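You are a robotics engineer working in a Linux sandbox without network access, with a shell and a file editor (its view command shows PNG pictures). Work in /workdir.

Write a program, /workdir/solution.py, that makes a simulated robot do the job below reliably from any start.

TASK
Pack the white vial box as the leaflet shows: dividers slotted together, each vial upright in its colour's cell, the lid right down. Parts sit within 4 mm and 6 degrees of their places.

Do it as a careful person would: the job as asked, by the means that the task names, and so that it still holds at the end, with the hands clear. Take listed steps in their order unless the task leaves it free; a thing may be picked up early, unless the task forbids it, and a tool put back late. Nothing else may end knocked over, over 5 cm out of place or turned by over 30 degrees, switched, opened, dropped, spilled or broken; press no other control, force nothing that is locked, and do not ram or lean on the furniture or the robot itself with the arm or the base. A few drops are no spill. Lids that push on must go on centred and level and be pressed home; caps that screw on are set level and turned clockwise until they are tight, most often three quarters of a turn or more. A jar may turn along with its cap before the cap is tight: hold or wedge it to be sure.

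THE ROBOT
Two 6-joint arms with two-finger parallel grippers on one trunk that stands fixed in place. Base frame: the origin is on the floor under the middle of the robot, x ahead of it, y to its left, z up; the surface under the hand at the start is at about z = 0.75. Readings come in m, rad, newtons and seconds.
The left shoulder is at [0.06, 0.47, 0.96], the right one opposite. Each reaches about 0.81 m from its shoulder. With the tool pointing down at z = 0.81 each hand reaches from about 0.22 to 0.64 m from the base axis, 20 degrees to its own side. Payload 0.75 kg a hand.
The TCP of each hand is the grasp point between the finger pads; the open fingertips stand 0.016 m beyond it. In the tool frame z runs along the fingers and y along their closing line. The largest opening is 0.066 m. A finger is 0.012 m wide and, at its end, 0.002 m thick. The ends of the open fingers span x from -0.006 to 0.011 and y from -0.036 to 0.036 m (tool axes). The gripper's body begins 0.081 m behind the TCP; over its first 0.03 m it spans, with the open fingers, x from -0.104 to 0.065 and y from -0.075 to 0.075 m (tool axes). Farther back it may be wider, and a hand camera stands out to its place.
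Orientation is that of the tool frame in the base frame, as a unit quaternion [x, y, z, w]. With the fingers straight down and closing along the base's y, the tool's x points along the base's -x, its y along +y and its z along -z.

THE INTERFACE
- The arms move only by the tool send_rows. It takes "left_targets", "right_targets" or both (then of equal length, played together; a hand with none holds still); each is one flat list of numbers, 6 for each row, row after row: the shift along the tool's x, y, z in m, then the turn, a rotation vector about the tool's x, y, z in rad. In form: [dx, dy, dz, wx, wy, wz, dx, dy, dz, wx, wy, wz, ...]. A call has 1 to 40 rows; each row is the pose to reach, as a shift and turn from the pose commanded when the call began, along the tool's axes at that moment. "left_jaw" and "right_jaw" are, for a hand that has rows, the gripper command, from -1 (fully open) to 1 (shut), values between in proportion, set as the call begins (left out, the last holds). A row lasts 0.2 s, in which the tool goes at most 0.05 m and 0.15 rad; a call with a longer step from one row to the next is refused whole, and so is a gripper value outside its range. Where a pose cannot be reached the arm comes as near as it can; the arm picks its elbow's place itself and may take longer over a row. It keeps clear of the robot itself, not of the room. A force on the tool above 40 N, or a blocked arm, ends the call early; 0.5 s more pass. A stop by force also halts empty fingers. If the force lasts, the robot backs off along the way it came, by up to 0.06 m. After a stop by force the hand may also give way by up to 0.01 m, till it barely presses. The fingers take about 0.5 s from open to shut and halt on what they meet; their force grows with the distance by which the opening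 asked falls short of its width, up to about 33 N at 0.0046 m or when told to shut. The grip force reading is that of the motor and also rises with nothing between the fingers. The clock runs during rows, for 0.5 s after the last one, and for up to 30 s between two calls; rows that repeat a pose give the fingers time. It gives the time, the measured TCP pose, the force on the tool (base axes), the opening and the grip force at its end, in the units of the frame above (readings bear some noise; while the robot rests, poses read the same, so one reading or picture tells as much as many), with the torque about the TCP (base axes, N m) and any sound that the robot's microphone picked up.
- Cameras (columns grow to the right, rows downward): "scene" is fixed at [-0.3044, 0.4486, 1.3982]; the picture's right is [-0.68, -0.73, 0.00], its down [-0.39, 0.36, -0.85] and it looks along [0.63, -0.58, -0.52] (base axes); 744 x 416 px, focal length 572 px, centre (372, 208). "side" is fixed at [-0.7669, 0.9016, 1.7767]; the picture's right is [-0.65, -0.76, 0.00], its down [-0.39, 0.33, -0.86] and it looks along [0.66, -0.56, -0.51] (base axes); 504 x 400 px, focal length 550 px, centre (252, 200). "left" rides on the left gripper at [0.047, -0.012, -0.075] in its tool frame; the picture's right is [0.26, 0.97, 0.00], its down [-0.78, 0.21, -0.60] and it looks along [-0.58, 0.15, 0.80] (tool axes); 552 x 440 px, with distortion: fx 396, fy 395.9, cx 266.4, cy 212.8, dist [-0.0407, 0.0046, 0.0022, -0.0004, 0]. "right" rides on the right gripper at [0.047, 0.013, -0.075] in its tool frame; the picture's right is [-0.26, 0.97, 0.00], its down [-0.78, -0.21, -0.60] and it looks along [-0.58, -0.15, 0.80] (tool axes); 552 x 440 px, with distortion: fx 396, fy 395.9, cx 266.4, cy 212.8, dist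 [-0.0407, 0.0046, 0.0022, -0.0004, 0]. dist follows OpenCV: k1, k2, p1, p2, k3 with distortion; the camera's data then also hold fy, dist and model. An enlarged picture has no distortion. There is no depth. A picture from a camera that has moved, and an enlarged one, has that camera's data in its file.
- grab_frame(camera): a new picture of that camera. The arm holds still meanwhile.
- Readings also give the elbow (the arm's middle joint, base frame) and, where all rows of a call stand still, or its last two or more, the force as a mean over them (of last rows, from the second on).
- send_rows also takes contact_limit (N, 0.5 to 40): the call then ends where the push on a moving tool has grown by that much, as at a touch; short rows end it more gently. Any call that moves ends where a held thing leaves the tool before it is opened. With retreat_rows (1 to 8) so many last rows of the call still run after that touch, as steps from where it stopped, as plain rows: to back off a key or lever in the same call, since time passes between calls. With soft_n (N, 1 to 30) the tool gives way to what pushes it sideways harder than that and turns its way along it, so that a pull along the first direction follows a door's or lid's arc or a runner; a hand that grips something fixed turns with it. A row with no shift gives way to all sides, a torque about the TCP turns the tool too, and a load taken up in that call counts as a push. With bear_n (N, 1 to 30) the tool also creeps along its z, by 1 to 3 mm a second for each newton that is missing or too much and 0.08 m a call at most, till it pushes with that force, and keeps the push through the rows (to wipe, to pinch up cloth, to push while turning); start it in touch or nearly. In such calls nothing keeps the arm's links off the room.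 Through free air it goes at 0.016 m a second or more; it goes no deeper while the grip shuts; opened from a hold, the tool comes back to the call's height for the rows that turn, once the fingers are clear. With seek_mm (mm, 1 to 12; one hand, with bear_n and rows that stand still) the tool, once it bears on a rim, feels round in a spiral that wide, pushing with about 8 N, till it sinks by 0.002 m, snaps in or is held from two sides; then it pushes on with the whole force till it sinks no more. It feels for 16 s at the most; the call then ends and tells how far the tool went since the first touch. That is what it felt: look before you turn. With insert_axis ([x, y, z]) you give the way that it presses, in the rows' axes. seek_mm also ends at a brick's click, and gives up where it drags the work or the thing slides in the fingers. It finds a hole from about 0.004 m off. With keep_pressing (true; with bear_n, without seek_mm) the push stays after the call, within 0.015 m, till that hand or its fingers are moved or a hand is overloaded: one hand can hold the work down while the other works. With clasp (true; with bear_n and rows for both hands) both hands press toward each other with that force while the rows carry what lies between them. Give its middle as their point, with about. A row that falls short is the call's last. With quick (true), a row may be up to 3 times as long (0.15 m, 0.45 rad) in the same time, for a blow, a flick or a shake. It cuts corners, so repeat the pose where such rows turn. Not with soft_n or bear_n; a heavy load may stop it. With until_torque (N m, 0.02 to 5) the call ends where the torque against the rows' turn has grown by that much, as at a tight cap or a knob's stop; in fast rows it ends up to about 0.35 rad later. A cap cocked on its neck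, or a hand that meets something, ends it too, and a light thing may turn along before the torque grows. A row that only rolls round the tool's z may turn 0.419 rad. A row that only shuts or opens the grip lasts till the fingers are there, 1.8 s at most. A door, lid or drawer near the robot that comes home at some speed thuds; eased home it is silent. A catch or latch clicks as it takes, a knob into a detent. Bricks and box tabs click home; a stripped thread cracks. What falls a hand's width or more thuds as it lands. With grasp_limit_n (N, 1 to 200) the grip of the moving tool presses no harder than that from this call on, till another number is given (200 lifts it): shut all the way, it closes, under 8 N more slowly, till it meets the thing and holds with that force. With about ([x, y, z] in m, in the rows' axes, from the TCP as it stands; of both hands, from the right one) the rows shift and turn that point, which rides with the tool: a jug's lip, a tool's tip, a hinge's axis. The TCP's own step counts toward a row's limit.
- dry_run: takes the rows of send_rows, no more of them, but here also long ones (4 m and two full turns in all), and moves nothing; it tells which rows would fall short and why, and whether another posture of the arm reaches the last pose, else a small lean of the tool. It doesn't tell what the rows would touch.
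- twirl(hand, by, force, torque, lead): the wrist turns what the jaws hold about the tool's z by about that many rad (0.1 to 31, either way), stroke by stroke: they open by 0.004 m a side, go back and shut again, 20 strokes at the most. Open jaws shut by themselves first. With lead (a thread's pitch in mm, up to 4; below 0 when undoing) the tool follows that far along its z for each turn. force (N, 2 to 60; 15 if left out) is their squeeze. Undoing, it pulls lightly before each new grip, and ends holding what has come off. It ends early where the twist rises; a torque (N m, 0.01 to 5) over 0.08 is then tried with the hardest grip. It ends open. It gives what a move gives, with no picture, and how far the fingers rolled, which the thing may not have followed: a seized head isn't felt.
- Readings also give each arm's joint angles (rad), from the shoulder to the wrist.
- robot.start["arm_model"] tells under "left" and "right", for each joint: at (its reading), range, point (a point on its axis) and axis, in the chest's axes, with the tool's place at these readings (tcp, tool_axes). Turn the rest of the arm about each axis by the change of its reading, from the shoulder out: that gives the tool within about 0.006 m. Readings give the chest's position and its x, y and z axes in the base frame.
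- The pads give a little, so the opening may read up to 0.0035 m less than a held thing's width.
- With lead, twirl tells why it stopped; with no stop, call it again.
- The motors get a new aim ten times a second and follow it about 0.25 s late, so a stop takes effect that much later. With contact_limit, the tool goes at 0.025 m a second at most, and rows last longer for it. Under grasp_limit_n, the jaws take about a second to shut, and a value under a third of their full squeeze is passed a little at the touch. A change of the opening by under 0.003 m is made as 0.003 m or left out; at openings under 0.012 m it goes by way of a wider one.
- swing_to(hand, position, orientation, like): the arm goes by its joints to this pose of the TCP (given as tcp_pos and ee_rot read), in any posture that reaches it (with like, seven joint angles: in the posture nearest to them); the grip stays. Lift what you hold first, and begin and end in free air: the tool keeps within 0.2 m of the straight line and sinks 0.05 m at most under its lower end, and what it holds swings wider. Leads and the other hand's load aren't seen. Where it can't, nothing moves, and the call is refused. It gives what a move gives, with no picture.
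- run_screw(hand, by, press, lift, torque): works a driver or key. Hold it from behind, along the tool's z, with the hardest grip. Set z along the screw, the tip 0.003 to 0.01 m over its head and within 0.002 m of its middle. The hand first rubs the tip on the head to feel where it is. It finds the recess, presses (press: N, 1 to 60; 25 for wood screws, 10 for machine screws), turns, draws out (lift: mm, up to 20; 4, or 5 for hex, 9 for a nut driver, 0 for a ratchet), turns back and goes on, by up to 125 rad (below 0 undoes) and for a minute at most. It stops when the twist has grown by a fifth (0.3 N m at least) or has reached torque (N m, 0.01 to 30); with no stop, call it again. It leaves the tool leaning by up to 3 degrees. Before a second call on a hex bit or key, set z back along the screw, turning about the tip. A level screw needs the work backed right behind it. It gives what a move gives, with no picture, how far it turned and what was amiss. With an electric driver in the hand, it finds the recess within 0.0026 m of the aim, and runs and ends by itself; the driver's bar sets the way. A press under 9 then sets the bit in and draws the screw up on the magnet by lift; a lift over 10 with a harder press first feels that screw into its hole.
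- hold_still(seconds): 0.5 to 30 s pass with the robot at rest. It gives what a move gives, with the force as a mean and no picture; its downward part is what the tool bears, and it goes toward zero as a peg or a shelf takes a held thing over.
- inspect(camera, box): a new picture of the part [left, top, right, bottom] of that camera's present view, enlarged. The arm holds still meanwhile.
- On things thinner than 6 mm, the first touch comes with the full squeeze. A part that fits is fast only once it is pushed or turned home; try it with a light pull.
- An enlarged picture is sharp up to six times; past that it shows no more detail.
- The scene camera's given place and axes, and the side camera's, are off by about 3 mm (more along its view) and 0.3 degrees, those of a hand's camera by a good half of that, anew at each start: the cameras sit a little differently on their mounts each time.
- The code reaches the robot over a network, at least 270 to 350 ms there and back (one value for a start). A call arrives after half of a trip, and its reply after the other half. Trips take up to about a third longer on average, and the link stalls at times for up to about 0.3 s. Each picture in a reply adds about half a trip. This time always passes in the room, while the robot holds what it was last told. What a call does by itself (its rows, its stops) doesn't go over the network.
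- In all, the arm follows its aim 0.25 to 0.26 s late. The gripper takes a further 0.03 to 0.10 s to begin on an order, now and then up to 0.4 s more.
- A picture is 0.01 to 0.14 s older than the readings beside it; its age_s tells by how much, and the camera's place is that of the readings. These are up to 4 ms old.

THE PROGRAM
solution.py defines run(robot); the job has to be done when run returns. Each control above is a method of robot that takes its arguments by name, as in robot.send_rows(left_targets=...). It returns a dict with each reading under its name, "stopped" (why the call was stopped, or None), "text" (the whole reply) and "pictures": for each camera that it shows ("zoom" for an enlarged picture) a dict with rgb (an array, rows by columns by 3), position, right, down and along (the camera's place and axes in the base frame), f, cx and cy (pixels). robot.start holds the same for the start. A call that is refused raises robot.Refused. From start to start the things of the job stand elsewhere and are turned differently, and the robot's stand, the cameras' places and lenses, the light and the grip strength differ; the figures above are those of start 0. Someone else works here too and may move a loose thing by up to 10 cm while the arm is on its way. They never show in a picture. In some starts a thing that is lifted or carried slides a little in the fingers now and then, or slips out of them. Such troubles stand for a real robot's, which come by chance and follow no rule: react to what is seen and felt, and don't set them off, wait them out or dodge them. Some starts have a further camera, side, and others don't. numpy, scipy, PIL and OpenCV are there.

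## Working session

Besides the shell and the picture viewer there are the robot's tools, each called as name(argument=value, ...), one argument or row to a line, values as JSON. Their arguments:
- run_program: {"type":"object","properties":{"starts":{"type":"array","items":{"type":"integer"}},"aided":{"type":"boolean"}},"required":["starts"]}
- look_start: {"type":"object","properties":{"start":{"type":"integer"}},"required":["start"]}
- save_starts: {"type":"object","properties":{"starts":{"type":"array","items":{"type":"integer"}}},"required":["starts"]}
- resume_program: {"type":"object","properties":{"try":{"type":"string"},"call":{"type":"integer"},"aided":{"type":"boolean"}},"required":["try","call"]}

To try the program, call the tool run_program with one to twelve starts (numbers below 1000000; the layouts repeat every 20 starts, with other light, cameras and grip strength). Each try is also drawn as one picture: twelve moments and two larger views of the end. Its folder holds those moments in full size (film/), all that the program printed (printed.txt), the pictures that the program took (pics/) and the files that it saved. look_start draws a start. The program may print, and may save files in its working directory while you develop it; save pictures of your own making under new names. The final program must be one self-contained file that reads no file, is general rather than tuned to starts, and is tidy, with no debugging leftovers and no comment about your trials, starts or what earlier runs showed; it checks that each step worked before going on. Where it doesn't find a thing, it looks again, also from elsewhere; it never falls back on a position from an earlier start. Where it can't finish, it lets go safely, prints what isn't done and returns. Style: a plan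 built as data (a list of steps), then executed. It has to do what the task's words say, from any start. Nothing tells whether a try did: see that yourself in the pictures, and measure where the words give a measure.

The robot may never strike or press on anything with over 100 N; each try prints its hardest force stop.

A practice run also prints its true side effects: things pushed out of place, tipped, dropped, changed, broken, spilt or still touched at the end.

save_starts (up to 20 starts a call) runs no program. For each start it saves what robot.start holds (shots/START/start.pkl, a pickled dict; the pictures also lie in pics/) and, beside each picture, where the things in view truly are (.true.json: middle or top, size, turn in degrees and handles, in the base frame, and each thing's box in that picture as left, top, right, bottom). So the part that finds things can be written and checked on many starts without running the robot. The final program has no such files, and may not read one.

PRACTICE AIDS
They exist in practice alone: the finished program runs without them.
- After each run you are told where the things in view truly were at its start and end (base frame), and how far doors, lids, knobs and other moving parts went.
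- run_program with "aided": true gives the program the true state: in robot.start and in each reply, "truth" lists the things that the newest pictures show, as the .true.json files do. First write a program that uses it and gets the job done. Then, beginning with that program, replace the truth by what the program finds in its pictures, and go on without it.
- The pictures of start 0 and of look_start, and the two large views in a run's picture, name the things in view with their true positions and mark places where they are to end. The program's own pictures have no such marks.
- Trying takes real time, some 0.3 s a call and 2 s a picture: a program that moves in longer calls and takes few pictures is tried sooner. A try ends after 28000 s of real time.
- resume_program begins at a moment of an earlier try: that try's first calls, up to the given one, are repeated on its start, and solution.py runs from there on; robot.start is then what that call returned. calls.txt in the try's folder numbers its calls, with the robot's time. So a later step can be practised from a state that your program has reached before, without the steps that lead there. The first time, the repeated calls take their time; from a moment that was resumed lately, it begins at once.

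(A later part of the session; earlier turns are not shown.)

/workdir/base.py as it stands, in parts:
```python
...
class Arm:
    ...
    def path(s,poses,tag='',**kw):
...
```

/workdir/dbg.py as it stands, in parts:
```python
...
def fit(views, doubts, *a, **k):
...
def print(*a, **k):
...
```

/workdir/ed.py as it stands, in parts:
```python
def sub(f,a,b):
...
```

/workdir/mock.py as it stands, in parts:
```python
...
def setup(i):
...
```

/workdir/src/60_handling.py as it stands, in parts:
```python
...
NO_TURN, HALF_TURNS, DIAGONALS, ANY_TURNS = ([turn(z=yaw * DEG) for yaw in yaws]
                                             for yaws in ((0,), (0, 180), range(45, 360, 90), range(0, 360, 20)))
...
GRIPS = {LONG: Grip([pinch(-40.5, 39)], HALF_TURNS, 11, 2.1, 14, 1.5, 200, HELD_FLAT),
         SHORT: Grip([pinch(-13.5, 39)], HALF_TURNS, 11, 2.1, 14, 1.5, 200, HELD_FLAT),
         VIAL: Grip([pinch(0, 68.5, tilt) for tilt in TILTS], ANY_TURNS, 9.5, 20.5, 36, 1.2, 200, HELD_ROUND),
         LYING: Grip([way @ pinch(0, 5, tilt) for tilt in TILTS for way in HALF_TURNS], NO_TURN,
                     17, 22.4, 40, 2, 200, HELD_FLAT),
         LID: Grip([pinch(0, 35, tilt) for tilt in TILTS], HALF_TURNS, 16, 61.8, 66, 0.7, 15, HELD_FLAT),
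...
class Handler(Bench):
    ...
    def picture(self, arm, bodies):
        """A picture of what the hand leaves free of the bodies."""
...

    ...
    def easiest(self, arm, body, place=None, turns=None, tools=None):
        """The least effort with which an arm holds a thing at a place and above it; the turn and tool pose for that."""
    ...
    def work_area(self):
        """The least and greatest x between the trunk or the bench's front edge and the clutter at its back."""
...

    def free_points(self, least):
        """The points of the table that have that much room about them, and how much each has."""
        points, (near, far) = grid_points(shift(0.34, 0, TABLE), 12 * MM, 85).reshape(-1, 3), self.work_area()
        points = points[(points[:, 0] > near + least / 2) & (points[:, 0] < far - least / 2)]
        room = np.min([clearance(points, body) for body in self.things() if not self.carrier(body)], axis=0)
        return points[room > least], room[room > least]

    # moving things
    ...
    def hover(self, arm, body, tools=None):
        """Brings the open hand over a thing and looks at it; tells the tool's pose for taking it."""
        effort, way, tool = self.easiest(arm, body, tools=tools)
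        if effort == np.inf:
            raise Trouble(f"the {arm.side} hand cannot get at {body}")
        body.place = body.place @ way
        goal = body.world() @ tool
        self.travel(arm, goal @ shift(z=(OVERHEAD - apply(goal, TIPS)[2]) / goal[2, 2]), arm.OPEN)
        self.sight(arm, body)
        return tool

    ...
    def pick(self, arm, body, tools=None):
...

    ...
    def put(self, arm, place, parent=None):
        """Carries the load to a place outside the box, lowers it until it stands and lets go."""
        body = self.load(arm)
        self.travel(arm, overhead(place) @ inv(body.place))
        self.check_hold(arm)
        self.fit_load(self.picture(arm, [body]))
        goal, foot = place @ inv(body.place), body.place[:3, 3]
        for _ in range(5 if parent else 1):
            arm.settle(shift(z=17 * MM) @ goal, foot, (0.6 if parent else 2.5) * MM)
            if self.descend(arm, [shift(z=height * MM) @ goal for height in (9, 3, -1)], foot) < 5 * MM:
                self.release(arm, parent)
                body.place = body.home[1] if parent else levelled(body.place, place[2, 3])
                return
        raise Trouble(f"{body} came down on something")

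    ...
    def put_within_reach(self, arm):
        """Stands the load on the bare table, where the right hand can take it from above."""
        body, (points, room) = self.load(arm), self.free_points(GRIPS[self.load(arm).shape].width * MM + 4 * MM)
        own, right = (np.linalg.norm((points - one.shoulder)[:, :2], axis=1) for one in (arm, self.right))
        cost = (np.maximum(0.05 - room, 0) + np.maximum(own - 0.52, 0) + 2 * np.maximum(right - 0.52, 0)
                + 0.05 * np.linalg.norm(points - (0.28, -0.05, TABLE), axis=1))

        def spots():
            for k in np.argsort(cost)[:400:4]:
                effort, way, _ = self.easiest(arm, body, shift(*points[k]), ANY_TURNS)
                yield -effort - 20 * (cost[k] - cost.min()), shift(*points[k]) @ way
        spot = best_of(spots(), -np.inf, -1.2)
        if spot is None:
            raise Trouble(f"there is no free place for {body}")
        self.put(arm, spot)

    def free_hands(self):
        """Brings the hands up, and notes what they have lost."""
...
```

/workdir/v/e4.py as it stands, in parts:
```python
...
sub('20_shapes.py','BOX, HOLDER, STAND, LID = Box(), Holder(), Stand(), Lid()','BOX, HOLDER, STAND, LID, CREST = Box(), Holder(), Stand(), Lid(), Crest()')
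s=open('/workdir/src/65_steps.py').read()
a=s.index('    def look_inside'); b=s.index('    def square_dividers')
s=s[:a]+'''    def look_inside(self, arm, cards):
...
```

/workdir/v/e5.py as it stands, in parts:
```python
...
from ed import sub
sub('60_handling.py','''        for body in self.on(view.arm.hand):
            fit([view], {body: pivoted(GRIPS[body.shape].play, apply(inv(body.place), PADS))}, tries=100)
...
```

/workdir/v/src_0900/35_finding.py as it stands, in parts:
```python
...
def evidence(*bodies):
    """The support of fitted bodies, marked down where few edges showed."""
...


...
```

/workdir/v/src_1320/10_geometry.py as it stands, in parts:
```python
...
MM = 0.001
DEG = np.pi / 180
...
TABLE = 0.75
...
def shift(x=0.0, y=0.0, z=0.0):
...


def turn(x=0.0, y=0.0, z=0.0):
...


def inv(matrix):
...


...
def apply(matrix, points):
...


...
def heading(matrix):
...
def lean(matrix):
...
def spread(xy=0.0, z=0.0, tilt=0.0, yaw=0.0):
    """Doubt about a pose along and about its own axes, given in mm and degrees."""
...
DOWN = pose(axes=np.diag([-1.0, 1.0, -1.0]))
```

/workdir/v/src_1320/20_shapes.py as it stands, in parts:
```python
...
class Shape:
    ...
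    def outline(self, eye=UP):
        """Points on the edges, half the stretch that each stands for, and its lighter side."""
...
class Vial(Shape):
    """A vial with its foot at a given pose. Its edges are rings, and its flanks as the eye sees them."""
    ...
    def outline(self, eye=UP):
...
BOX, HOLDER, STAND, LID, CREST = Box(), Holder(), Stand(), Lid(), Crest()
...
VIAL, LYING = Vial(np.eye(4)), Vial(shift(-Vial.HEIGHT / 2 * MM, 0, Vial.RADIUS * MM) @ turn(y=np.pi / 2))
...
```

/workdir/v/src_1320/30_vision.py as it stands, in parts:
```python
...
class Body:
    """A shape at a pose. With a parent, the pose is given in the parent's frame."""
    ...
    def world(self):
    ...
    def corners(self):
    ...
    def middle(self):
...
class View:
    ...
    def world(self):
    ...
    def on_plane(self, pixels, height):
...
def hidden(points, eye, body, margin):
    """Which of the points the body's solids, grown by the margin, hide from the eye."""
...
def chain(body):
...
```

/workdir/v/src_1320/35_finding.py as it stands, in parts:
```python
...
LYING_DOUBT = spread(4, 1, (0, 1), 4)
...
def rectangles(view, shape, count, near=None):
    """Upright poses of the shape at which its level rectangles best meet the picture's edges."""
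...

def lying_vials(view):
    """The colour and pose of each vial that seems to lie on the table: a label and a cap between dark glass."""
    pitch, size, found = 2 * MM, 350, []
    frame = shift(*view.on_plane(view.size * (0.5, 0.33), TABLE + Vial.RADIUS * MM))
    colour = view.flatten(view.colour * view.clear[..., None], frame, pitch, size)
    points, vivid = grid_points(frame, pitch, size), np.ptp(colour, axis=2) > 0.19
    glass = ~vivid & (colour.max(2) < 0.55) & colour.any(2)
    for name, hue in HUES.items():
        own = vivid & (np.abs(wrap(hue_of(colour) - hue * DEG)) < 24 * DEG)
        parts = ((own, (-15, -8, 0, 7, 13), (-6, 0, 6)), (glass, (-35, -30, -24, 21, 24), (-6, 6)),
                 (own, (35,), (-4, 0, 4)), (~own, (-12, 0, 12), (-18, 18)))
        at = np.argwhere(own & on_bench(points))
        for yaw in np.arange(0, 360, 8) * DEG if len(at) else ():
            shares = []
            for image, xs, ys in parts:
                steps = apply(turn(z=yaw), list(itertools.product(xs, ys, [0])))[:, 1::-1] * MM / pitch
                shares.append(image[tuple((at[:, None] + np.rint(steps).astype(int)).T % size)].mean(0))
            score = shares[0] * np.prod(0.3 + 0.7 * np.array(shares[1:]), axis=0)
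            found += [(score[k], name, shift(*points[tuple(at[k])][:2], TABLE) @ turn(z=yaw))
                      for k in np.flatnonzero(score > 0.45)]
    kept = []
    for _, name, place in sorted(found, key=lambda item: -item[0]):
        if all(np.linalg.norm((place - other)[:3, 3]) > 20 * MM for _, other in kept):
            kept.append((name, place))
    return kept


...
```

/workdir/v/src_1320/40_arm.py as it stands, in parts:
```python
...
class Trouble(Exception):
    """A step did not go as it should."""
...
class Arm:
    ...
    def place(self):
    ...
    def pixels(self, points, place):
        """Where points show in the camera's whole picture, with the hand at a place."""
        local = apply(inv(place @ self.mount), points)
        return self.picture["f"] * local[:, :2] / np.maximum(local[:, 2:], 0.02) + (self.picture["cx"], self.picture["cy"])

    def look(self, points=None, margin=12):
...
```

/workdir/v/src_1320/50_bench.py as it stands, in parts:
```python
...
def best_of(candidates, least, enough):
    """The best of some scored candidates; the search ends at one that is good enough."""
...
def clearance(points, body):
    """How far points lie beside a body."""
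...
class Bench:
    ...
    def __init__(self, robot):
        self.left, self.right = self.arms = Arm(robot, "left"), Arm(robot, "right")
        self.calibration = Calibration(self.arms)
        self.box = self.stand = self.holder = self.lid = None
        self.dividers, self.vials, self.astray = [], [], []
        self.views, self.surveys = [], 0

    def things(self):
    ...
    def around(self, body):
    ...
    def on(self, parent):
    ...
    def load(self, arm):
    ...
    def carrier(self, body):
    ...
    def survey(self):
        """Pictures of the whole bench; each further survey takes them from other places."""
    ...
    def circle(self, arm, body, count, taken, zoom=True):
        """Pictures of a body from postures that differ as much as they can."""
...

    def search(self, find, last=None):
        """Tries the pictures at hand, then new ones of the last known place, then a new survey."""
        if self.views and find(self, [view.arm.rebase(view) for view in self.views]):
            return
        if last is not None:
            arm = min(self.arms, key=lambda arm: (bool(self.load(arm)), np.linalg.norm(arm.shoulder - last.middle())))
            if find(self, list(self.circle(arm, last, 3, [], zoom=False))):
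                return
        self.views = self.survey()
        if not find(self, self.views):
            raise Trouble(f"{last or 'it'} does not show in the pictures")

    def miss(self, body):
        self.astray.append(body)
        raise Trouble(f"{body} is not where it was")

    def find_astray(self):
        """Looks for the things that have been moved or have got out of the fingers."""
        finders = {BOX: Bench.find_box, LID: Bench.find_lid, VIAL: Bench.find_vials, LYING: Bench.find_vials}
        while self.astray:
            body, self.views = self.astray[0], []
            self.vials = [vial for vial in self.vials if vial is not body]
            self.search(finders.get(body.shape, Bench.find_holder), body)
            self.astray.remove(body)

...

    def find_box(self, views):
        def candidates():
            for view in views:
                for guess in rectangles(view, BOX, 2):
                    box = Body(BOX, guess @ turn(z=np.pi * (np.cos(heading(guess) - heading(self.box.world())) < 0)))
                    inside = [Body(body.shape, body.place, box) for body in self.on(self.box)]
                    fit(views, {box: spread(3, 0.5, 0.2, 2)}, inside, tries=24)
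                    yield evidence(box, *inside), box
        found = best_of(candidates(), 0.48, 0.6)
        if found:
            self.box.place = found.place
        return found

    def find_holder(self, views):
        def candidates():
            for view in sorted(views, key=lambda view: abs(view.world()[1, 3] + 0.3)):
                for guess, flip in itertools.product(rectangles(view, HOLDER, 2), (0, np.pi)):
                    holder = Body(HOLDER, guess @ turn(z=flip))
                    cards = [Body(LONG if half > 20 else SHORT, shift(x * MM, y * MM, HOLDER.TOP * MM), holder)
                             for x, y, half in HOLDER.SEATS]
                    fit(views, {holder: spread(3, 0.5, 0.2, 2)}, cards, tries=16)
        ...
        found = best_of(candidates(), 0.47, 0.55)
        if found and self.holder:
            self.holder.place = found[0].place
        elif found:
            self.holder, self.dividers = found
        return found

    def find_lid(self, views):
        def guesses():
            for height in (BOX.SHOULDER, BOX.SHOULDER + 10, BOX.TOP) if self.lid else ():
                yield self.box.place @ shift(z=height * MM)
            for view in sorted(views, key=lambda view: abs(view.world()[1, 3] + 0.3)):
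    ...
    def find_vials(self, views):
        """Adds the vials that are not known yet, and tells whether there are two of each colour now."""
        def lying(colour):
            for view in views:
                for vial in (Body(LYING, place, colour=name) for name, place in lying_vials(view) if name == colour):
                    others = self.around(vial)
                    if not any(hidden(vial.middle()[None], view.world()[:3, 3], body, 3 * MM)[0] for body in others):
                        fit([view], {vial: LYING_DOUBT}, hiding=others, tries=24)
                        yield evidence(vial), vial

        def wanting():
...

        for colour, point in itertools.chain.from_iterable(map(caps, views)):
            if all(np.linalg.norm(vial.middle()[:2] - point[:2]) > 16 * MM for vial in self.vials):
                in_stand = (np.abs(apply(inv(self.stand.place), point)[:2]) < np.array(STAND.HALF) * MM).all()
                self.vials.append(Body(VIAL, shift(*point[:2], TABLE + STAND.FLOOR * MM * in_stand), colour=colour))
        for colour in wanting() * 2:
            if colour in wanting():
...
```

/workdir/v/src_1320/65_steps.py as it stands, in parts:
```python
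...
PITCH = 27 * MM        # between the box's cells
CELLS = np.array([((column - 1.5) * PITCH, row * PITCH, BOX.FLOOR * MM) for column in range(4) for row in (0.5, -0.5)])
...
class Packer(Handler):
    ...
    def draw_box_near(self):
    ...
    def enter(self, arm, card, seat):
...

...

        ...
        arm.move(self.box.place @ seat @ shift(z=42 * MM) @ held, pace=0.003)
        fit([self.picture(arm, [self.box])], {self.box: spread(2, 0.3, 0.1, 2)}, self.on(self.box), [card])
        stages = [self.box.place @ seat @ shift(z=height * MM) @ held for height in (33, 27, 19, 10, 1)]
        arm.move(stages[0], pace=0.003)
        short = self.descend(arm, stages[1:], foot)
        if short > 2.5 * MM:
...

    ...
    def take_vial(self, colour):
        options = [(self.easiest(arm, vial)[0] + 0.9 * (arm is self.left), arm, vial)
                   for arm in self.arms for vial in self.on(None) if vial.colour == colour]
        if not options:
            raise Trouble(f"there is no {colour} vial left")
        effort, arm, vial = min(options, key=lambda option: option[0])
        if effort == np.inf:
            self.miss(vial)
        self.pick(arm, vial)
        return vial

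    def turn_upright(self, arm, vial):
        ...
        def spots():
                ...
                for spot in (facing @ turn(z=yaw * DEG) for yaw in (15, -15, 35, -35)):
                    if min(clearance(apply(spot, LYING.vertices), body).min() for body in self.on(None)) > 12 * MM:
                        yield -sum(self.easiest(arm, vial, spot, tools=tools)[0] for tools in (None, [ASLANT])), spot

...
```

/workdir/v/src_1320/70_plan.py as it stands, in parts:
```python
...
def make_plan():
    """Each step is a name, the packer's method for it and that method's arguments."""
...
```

View /workdir/v/m.png

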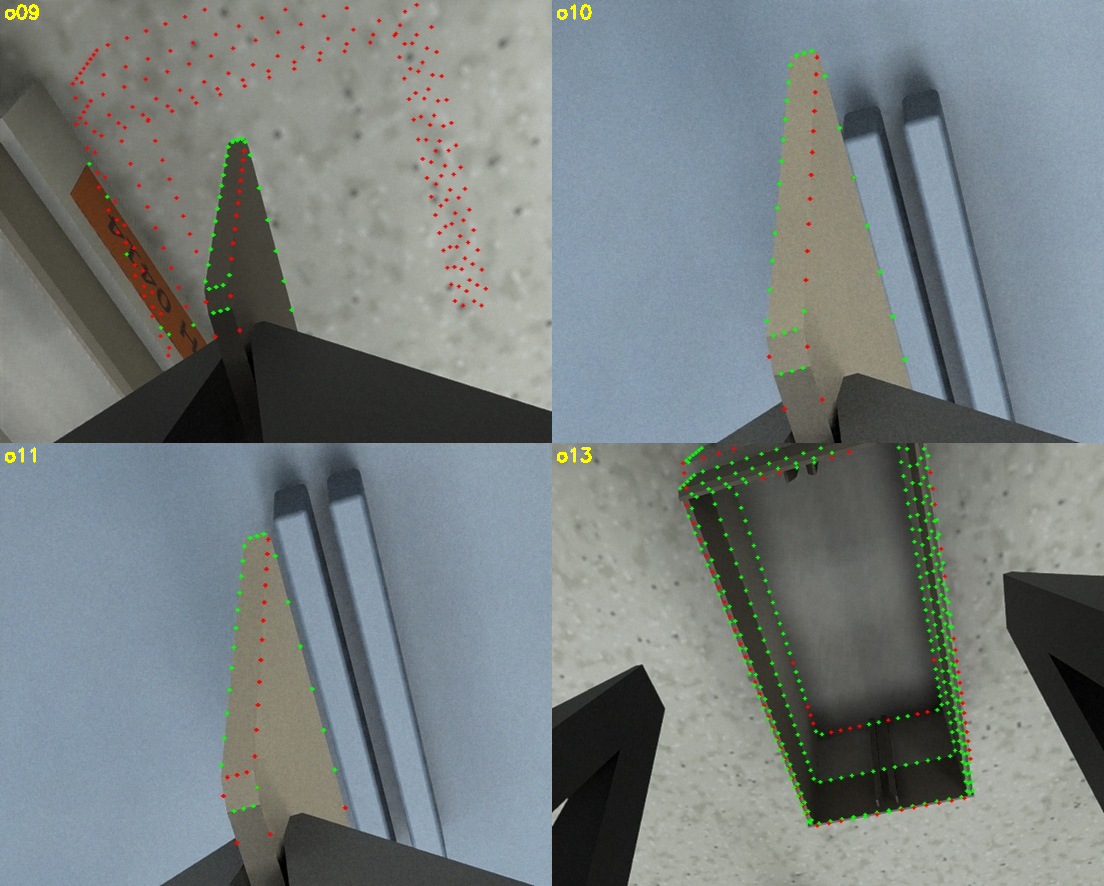

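```bash
cd /workdir
cat > v/edit1.py <<'E'
import sys; sys.path.insert(0,'/workdir')
from ed import sub
# lying vials at a given height
sub('35_finding.py', '''def lying_vials(view):
    """The colour and pose of each vial that seems to lie on the table: a label and a cap between dark glass."""
    pitch, size, found = 2 * MM, 350, []
    frame = shift(*view.on_plane(view.size * (0.5, 0.33), TABLE + Vial.RADIUS * MM))''',
'''def lying_vials(view, height):
    """The colour and pose of each vial that seems to lie at a height: a label and a cap between dark glass."""
    pitch, size, found = 2 * MM, 350, []
    frame = shift(*view.on_plane(view.size * (0.5, 0.33), height + Vial.RADIUS * MM))''')
sub('35_finding.py', "shift(*points[tuple(at[k])][:2], TABLE) @ turn(z=yaw))", "shift(*points[tuple(at[k])][:2], height) @ turn(z=yaw))")
sub('50_bench.py', '''        self.dividers, self.vials, self.astray = [], [], []
''', '''        self.dividers, self.vials = [], []
        self.astray, self.unsafe = [], []    # things to look for again; places where a load would not go down
''')
sub('50_bench.py', '''    def search(self, find, last=None):''', '''    def views_about(self, body):
        arm = min(self.arms, key=lambda arm: (bool(self.load(arm)), np.linalg.norm(arm.shoulder - body.middle())))
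        return list(self.circle(arm, body, 3, [], zoom=False))

    def search(self, find, last=None):''')
sub('50_bench.py', '''        if last is not None:
            arm = min(self.arms, key=lambda arm: (bool(self.load(arm)), np.linalg.norm(arm.shoulder - last.middle())))
            if find(self, list(self.circle(arm, last, 3, [], zoom=False))):
                return
''', '''        if last is not None and find(self, self.views_about(last)):
            return
''')
sub('50_bench.py', '''    def miss(self, body):
        self.astray.append(body)
        raise Trouble(f"{body} is not where it was")
''', '''    def miss(self, body, how="is not where it was"):
        self.astray.append(body)
        raise Trouble(f"{body} {how}")
''')
sub('50_bench.py', '''            self.vials = [vial for vial in self.vials if vial is not body]
            self.search(''', '''            if body.shape in (VIAL, LYING):
                self.vials = [vial for vial in self.vials if vial.parent and vial is not body]
                self.views = self.views_about(body) + self.survey()
                self.follow(self.stand, self.views)
            self.search(''')
sub('50_bench.py', '''    def find_box(self, views):
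        def candidates():
            for view in views:
                for guess in rectangles(view, BOX, 2):
                    box = Body(BOX, guess @ turn(z=np.pi * (np.cos(heading(guess) - heading(self.box.world())) < 0)))
                    inside = [Body(body.shape, body.place, box) for body in self.on(self.box)]
                    fit(views, {box: spread(3, 0.5, 0.2, 2)}, inside, tries=24)
                    yield evidence(box, *inside), box
        found = best_of(candidates(), 0.48, 0.6)
        if found:
            self.box.place = found.place
        return found
''', '''    def follow(self, body, views):
        """Finds the box or the stand again, turned by less than a quarter turn."""
        def candidates():
            for guess in (guess for view in views for guess in rectangles(view, body.shape, 2)):
                moved = Body(body.shape, guess @ turn(z=np.pi * (np.cos(heading(guess) - heading(body.world())) < 0)))
                inside = [Body(part.shape, part.place, moved) for part in self.on(body)]
                fit(views, {moved: spread(3, 0.5, 0.2, 2)}, inside, tries=24)
                yield evidence(moved, *inside), moved
        found = best_of(candidates(), 0.48, 0.6)
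        if found:
            body.place = found.place
        return found

    def find_box(self, views):
        return self.follow(self.box, views)
''')
sub('50_bench.py', '''        if found and self.holder:
            self.holder.place = found[0].place
        elif found:
            self.holder, self.dividers = found
        return found
''', '''        if found and self.holder:
            self.holder.place, seats = found[0].place, sorted(found[1], key=evidence, reverse=True)
            for card in self.on(self.holder) + [card for card in self.dividers if self.carrier(card)]:
                seat = seats.pop([seat.shape for seat in seats].index(card.shape))
                card.home = self.holder, seat.place
                card.place = card.place if self.carrier(card) else seat.place
        elif found:
            self.holder, self.dividers = found
        return found
''')
sub('50_bench.py', '''        def lying(colour):
            for view in views:
                for vial in (Body(LYING, place, colour=name) for name, place in lying_vials(view) if name == colour):
                    others = self.around(vial)
                    if not any(hidden(vial.middle()[None], view.world()[:3, 3], body, 3 * MM)[0] for body in others):
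                        fit([view], {vial: LYING_DOUBT}, hiding=others, tries=24)
                        yield evidence(vial), vial
''', '''        def level(point):
            return TABLE + sum(top * MM for body, top in tops if clearance(point, body) == 0)

        def lying(colour):
            for view, height in itertools.product(views, (TABLE, *(TABLE + top * MM for _, top in tops))):
                for vial in (Body(LYING, place, colour=name) for name, place in lying_vials(view, height)
                             if name == colour and level(place[:3, 3]) == height):
                    others = self.around(vial)
                    if not any(hidden(vial.middle()[None], view.world()[:3, 3], body, 3 * MM)[0] for body in others):
                        fit([view], {vial: LYING_DOUBT}, hiding=others, tries=24)
                        yield evidence(vial), vial
''')
sub('50_bench.py', '''        for colour, point in itertools.chain.from_iterable(map(caps, views)):
            if all(np.linalg.norm(vial.middle()[:2] - point[:2]) > 16 * MM for vial in self.vials):
                in_stand = (np.abs(apply(inv(self.stand.place), point)[:2]) < np.array(STAND.HALF) * MM).all()
                self.vials.append(Body(VIAL, shift(*point[:2], TABLE + STAND.FLOOR * MM * in_stand), colour=colour))
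''', '''        tops = ((self.box, BOX.TOP - 1.5), (self.stand, STAND.TOP))
        for colour, point in itertools.chain.from_iterable(map(caps, views)):
            if all(np.linalg.norm(vial.middle()[:2] - point[:2]) > 16 * MM for vial in self.vials):
                floor = TABLE + STAND.FLOOR * MM * (level(point) > TABLE)
                self.vials.append(Body(VIAL, shift(*point[:2], floor), colour=colour))
''')
sub('60_handling.py', '''        room = np.min([clearance(points, body) for body in self.things() if not self.carrier(body)], axis=0)
        return points[room > least], room[room > least]
''', '''        room = np.min([clearance(points, body) for body in self.on(None) + self.unsafe], axis=0)
        return points[room > least], room[room > least]

    def has_room(self, shape, place):
        """Whether a thing at a place would lie within the work area and clear of the others."""
        points = apply(place, shape.outline()[0])
        return (points[:, 0].min() > self.work_area()[0]
                and all(clearance(points, body).min() > 10 * MM for body in self.on(None)))
''')
sub('60_handling.py', '''            raise Trouble(f"the {arm.side} hand cannot get at {body}")''', '''            self.miss(body, f"is out of the {arm.side} hand's reach")''')
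sub('60_handling.py', '''        goal, foot = place @ inv(body.place), body.place[:3, 3]
        for _ in range(5 if parent else 1):
''', '''        for aside in (0, 0.7, -0.7, 1.4, -1.4) if parent else (0,):
            goal, foot = place @ shift(y=aside * MM) @ inv(body.place), body.place[:3, 3]
''')
sub('60_handling.py', '''        body, (points, room) = self.load(arm), self.free_points(GRIPS[self.load(arm).shape].width * MM + 4 * MM)
''', '''        body = self.load(arm)
        points, room = self.free_points(body.shape.span[1, 1] + 13 * MM)
''')
sub('60_handling.py', '''            for k in np.argsort(cost)[:400:4]:
                effort, way, _ = self.easiest(arm, body, shift(*points[k]), ANY_TURNS)
                yield -effort - 20 * (cost[k] - cost.min()), shift(*points[k]) @ way
''', '''            for k in np.argsort(cost)[:400:3]:
                if turns := [way for way in ANY_TURNS if self.has_room(body.shape, shift(*points[k]) @ way)]:
                    effort, way, _ = self.easiest(arm, body, shift(*points[k]), turns)
                    yield -effort - 20 * (cost[k] - cost.min()), shift(*points[k]) @ way
''')
sub('60_handling.py', '''        self.put(arm, spot)

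    def free_hands''', '''        self.unsafe.append(Body(body.shape, spot))
        self.put(arm, spot)
        self.unsafe.pop()

    def free_hands''')
sub('65_steps.py', '''        options = [(self.easiest(arm, vial)[0] + 0.9 * (arm is self.left), arm, vial)
                   for arm in self.arms for vial in self.on(None) if vial.colour == colour]
        if not options:
            raise Trouble(f"there is no {colour} vial left")
        effort, arm, vial = min(options, key=lambda option: option[0])
        if effort == np.inf:
            self.miss(vial)
''', '''        """Picks up the loose vial that is easiest to get, unless one is astray in the box or on it."""
        def cost(arm, vial):
            return self.easiest(arm, vial)[0] + 0.9 * (arm is self.left) - 9 * (clearance(vial.middle(), self.box) == 0)

        options = [(arm, vial) for arm in self.arms for vial in self.on(None) if vial.colour == colour]
        if not options:
            raise Trouble(f"there is no {colour} vial left")
        arm, vial = min(options, key=lambda option: cost(*option))
''')
sub('65_steps.py', '''                    if min(clearance(apply(spot, LYING.vertices), body).min() for body in self.on(None)) > 12 * MM:
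''', '''                    if self.has_room(LYING, spot):
''')
E
python3 v/edit1.py && cat par.sh && nproc && (for i in 5 6 11 19; do python3 mock.py $i & done; wait)
```

```text
export OPENBLAS_NUM_THREADS=1; (python3 $1 0 1 2 3 4 5 6 7 8 9 > v/o1.txt 2>&1 &  python3 $1 10 11 12 13 14 15 16 17 18 19 > v/o2.txt 2>&1; wait); cat v/o1.txt v/o2.txt
2
5 66s 445 box [-8. -3.]  r0 r0 r0 r0 r12>r0 l0>r0 r0 l0>r0 r0 l0>r0 l0>r0 r24>r0 eye [  0. -60. 220.] lean 20 [24, 11, 11] box [218  19] r24>r0  {} 
11 70s 505 box [-180.  -41.] r24 r0 r0 r0 r0 l0>r0 l0>r0 l0>r0 l0>r0 l0>r0 l0>r0 l0>r0 l0>r0 eye [  0. -60. 220.] lean 20 [24, 11, 11] box [215  19] r24>r0  {('lid', 'the blue vial'): np.float64(-3.1)} 
6 72s 501 box [-17. -15.] r0 r0 r0 r0 r0 l0>r0 l0>r0 l0>r0 l0>r0 l0>r0 r12>r0 l0>r0 l0>r0 eye [  0. -60. 220.] lean 20 [24, 11, 11] box [215  19] r24>r0  {} 
19 86s 491 box [-8. -4.]  r0 r0 r0 r0 l0>r0 l0>r0 l0>r0 l0>r0 r0>r45>r0 l0>r0 l0>r0 l0>r0 eye [  0. -60. 220.] lean 20 [24, 11, 11] box [218  19] r0>(see 15)  {} 
```

```bash
cd /workdir && export OPENBLAS_NUM_THREADS=1 && cat > t.py <<'E'
from mock import *
for i in [int(a) for a in sys.argv[1:]]:
    r,P=setup(i); r.step='x'; r.log=[]
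    P.draw_box_near()
    for k,c in enumerate(P.dividers): c.parent=P.box; c.place=shift(z=.0031) if k==0 else shift((k-2)*PITCH,0,.0031)@turn(z=np.pi/2)
    for v,c in zip(P.vials,CELLS): v.shape=VIAL; v.parent=P.box; v.place=shift(*c)
    r.worst={}; r.step='pick'; P.pick(P.right,P.lid); r.step='put'
    t=time.time()
    try: P.put_within_reach(P.right)
    except Trouble as e: print(i,'FAIL',e); continue
    t=time.time()-t; r.step='repick'; room=min(clearance(P.lid.outline(),b).min() for b in P.on(None) if b is not P.lid)
    w=P.lid.world(); lo=P.lid.corners()[:,0]; P.pick(P.right,P.lid)
    print(i,f'{t:.0f}s',r.log,(w[:2,3]*1000).round(),round(heading(w)/DEG),'x',(lo.min()*1000).round(),(lo.max()*1000).round(),'room',round(room*1000),'r',np.linalg.norm((w[:3,3]-P.right.shoulder)[:2]).round(3),{k:round(float(v),1) for k,v in r.worst.items()},flush=True)
E
bash par.sh t.py
```

```text
0 0s ['r0', 'r0'] [268. -12.] 0 x 210.0 326.0 room 14 r 0.503 {}
1 0s ['r0', 'r0'] [280. -48.] -160 x 215.0 345.0 room 38 r 0.476 {}
2 0s ['r0', 'r0'] [280. -60.] 160 x 215.0 345.0 room 11 r 0.465 {}
3 0s ['r0', 'r0', 'r0'] [ 412. -108.] 100 x 371.0 453.0 room 14 r 0.505 {}
4 0s ['r0', 'r0', 'r0'] [ 352. -444.] 0 x 294.0 410.0 room 14 r 0.293 {}
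5 1s ['r24', 'r0'] [280. -48.] -80 x 239.0 321.0 room 16 r 0.476 {}
6 1s ['r0', 'r24', 'r0'] [280. -48.] 20 x 215.0 345.0 room 27 r 0.476 {}
7 1s ['r0', 'r0', 'r0'] [ 280. -108.] 100 x 239.0 321.0 room 20 r 0.424 {}
8 0s ['r0', 'r0'] [280. -48.] -80 x 239.0 321.0 room 16 r 0.476 {}
9 0s ['r0', 'r0', 'r0'] [280. -48.] 60 x 224.0 336.0 room 15 r 0.476 {}
10 0s ['r0', 'r0', 'r0'] [412. -84.] 0 x 354.0 470.0 room 14 r 0.522 {}
11 0s ['r24', 'r24', 'r0'] [412. -96.] 0 x 354.0 470.0 room 11 r 0.514 {}
12 0s ['r0', 'r0', 'r0'] [280. -48.] 100 x 239.0 321.0 room 18 r 0.476 {}
13 0s ['r0', 'r0', 'r0'] [280. -48.] 160 x 215.0 345.0 room 11 r 0.476 {}
14 0s ['r0', 'r0'] [280. -48.] 100 x 239.0 321.0 room 19 r 0.476 {}
15 0s ['r0', 'r0'] [280. -60.] 160 x 215.0 345.0 room 16 r 0.465 {}
16 0s ['r0', 'r0', 'r0'] [ 292. -396.] -20 x 227.0 357.0 room 13 r 0.243 {}
17 0s ['r0', 'r0', 'r0'] [280. -48.] 80 x 239.0 321.0 room 21 r 0.476 {}
18 0s ['r0', 'r0'] [268. -96.] 0 x 210.0 326.0 room 10 r 0.428 {}
19 0s ['r0', 'r0'] [280. -48.] -80 x 239.0 321.0 room 23 r 0.476 {}
```

```bash
cd /workdir && export OPENBLAS_NUM_THREADS=1 && cat > t.py <<'E'
from mock import *
import mock
r,P=setup(11)
mv=G['Arm'].move
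def move(s,*g,**k):
    r.worst={}; mv(s,*g,**k)
    if r.step=='lid': print('move',(g[-1][:3,3]*1000).round(),'lean',round(lean(g[-1]@DOWN)/DEG),'gap',s.gap,r.worst)
G['Arm'].move=move
for name,action,args in make_plan()[5:]:
    r.step=name; r.log=[]; action(P,*args)
print(P.box.place)
E
python3 t.py
```

```text
move [ 522. -198.  866.] lean 24 gap 0.066 {}
move [ 550. -185.  837.] lean 24 gap 0.066 {}
move [ 544. -182.  829.] lean 24 gap 0.0618 {}
move [ 544. -182.  901.] lean 24 gap 0.0618 {}
move [375. -63. 901.] lean 24 gap 0.0618 {}
move [382. -64. 832.] lean 24 gap 0.0618 {}
move [375. -63. 828.] lean 24 gap 0.066 {}
move [375. -63. 868.] lean 24 gap 0.066 {}
move [377. -57. 866.] lean 0 gap 0.066 {}
move [382. -58. 834.] lean 0 gap 0.066 {}
move [377. -57. 826.] lean 0 gap 0.0618 {}
move [377. -57. 901.] lean 0 gap 0.0618 {}
move [ 391. -132.  901.] lean 0 gap 0.0618 {}
move [291. -49. 910.] lean 0 gap 0.0618 {}
move [296. -51. 899.] lean 0 gap 0.0618 {}
move [291. -49. 864.] lean 0 gap 0.066 {}
move [291. -49. 882.] lean 0 gap 0.0 {}
move [291. -49. 860.] lean 0 gap 0.0 {}
move [291. -49. 863.] lean 0 gap 0.0 {}
[[-0.1   0.99  0.    0.29]
 [-0.99 -0.1   0.   -0.05]
 [ 0.    0.    1.    0.75]
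 [ 0.    0.    0.    1.  ]]
```

```bash
cd /workdir && for f in runs/03[567]_start*/log.txt; do awk '/move r .* 8[45][0-9]\.\] lean [0-3] .*gap 0\.[0-9]/{getline n; if (n ~ / box /) print n}' $f; done | sed 's/.*ev //' | sort -n | awk '{print $1, $3}' | head -8; awk 'length>120{print FILENAME": "FNR": "$0}' src/*.py; grep -h INSIDE runs/03[67]_start*/log.txt | awk '{print $NF}' | sort -n | tr '\n' ' '
```

```text
0.51 0.50
0.55 0.42
0.56 0.52
0.57 0.51
0.57 0.55
0.58 0.54
0.59 0.55
0.59 0.56
src/40_arm.py: 130:         return self.picture["f"] * local[:, :2] / np.maximum(local[:, 2:], 0.02) + (self.picture["cx"], self.picture["cy"])
src/65_steps.py: 76:                 self.pick(arm, min((card for card in self.dividers if card.shape is shape and card.parent is not self.box),
src/65_steps.py: 117:         goals = [shift(*apply(box.place, (0, y * MM, 0.22))) @ way @ turn(y=pitch * DEG) @ DOWN @ shift(*-arm.mount[:3, 3])
src/65_steps.py: 207:             for point in sorted(self.free_points(0.03)[0][::2], key=lambda point: np.linalg.norm(point - vial.middle())):
src/65_steps.py: 250:             if lean(self.lid.place @ DOWN) < 18 * DEG and self.easiest(arm, self.lid, self.box.place @ seat)[0] < np.inf:
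-7.0 -7.0 -6.9 -3.7 -3.6 -3.5 -3.5 -1.8 -1.2 -1.1 -1.1 -1.0 -1.0 -1.0 -1.0 -0.9 -0.9 -0.9 -0.9 -0.9 -0.9 -0.9 -0.9 -0.8 -0.8 -0.8 -0.8 -0.8 -0.8 -0.8 -0.8 -0.8 -0.8 -0.8 -0.8 -0.8 -0.8 -0.7 -0.7 -0.7 -0.7 -0.7 -0.7 -0.7 -0.7 -0.7 -0.7 -0.7 -0.7 -0.7 -0.7 -0.6 -0.6 -0.6 -0.6 -0.6 -0.6 -0.6 -0.6 -0.6 -0.6 -0.6 -0.6 -0.6 -0.5 -0.5 -0.5 -0.5 -0.5 -0.5 -0.5 -0.5 -0.5 -0.4 -0.4 -0.4 -0.4 -0.4 -0.3 -0.3 -0.3 -0.3 -0.3 -0.3 -0.3 -0.3 -0.3 -0.2 -0.2 -0.2 -0.2 -0.2 -0.2 -0.2 -0.2 -0.2 -0.2 -0.2 -0.2 -0.1 -0.1 -0.1 -0.1 -0.1 -0.1 -0.1 -0.1 -0.1 -0.1 -0.1 -0.1 -0.1 -0.1 -0.0 -0.0 -0.0 -0.0 0.0 0.0 0.0 0.0 ] 0.1 0.1 0.1 0.1 0.1 0.1 0.1 0.1 0.1 0.1 0.1 0.1 0.2 0.2 0.2 0.2 0.2 0.3 0.4 0.4 0.4 0.4 0.4 0.4 0.5 0.9 1.3 1.4 2.8 2.8 4.1 4.2 4.2 4.2 4.2 4.2 4.3 4.3 4.3 4.3 4.4 4.4 4.4 4.4 4.4 4.9 5.1 5.4 7.5 8.7 217.2] 217.5] 218.3] 218.5] 219.1] 219.5] 221.9] 
```

```bash
cd /workdir && cat > v/edit2.py <<'E'
import sys; sys.path.insert(0,'/workdir')
from ed import sub
sub('40_arm.py', '''        local = apply(inv(place @ self.mount), points)
        return self.picture["f"] * local[:, :2] / np.maximum(local[:, 2:], 0.02) + (self.picture["cx"], self.picture["cy"])
''', '''        local, lens = apply(inv(place @ self.mount), points), self.picture
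        return lens["f"] * local[:, :2] / np.maximum(local[:, 2:], 0.02) + (lens["cx"], lens["cy"])
''')
sub('65_steps.py', '''                self.pick(arm, min((card for card in self.dividers if card.shape is shape and card.parent is not self.box),
                                   key=lambda card: (card.parent is self.holder, self.easiest(arm, card)[0])))
''', '''                cards = [card for card in self.dividers if card.shape is shape and card.parent is not self.box]
                self.pick(arm, min(cards, key=lambda card: (card.parent is self.holder, self.easiest(arm, card)[0])))
''')
sub('65_steps.py', '''        goals = [shift(*apply(box.place, (0, y * MM, 0.22))) @ way @ turn(y=pitch * DEG) @ DOWN @ shift(*-arm.mount[:3, 3])
''', '''        from_camera = DOWN @ shift(*-arm.mount[:3, 3])
        goals = [shift(*apply(box.place, (0, y * MM, 0.22))) @ way @ turn(y=pitch * DEG) @ from_camera
''')
sub('65_steps.py', '''            for point in sorted(self.free_points(0.03)[0][::2], key=lambda point: np.linalg.norm(point - vial.middle())):
''', '''            points = self.free_points(0.03)[0][::2]
            for point in points[np.argsort(np.linalg.norm(points - vial.middle(), axis=1))]:
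''')
sub('65_steps.py', '''            if lean(self.lid.place @ DOWN) < 18 * DEG and self.easiest(arm, self.lid, self.box.place @ seat)[0] < np.inf:
''', '''            effort = self.easiest(arm, self.lid, self.box.place @ seat)[0]
            if lean(self.lid.place @ DOWN) < 18 * DEG and effort < np.inf:
''')
sub('65_steps.py', '''        fit([self.picture(arm, [self.box])], {self.box: spread(2, 0.3, 0.1, 2)}, self.on(self.box), [card])
''', '''        fit([self.picture(arm, [self.box])], {self.box: spread(2, 0.3, 0.1, 2)}, self.on(self.box), [card])
        if evidence(self.box) < 0.25:
            self.miss(self.box)
''')
E
python3 v/edit2.py && awk 'length>120{print FILENAME": "FNR": "$0}' src/*.py; python3 build.py dbg.py x7.py && python3 -c "import solution" && rm -f log.txt
```

```text
(no output)
```

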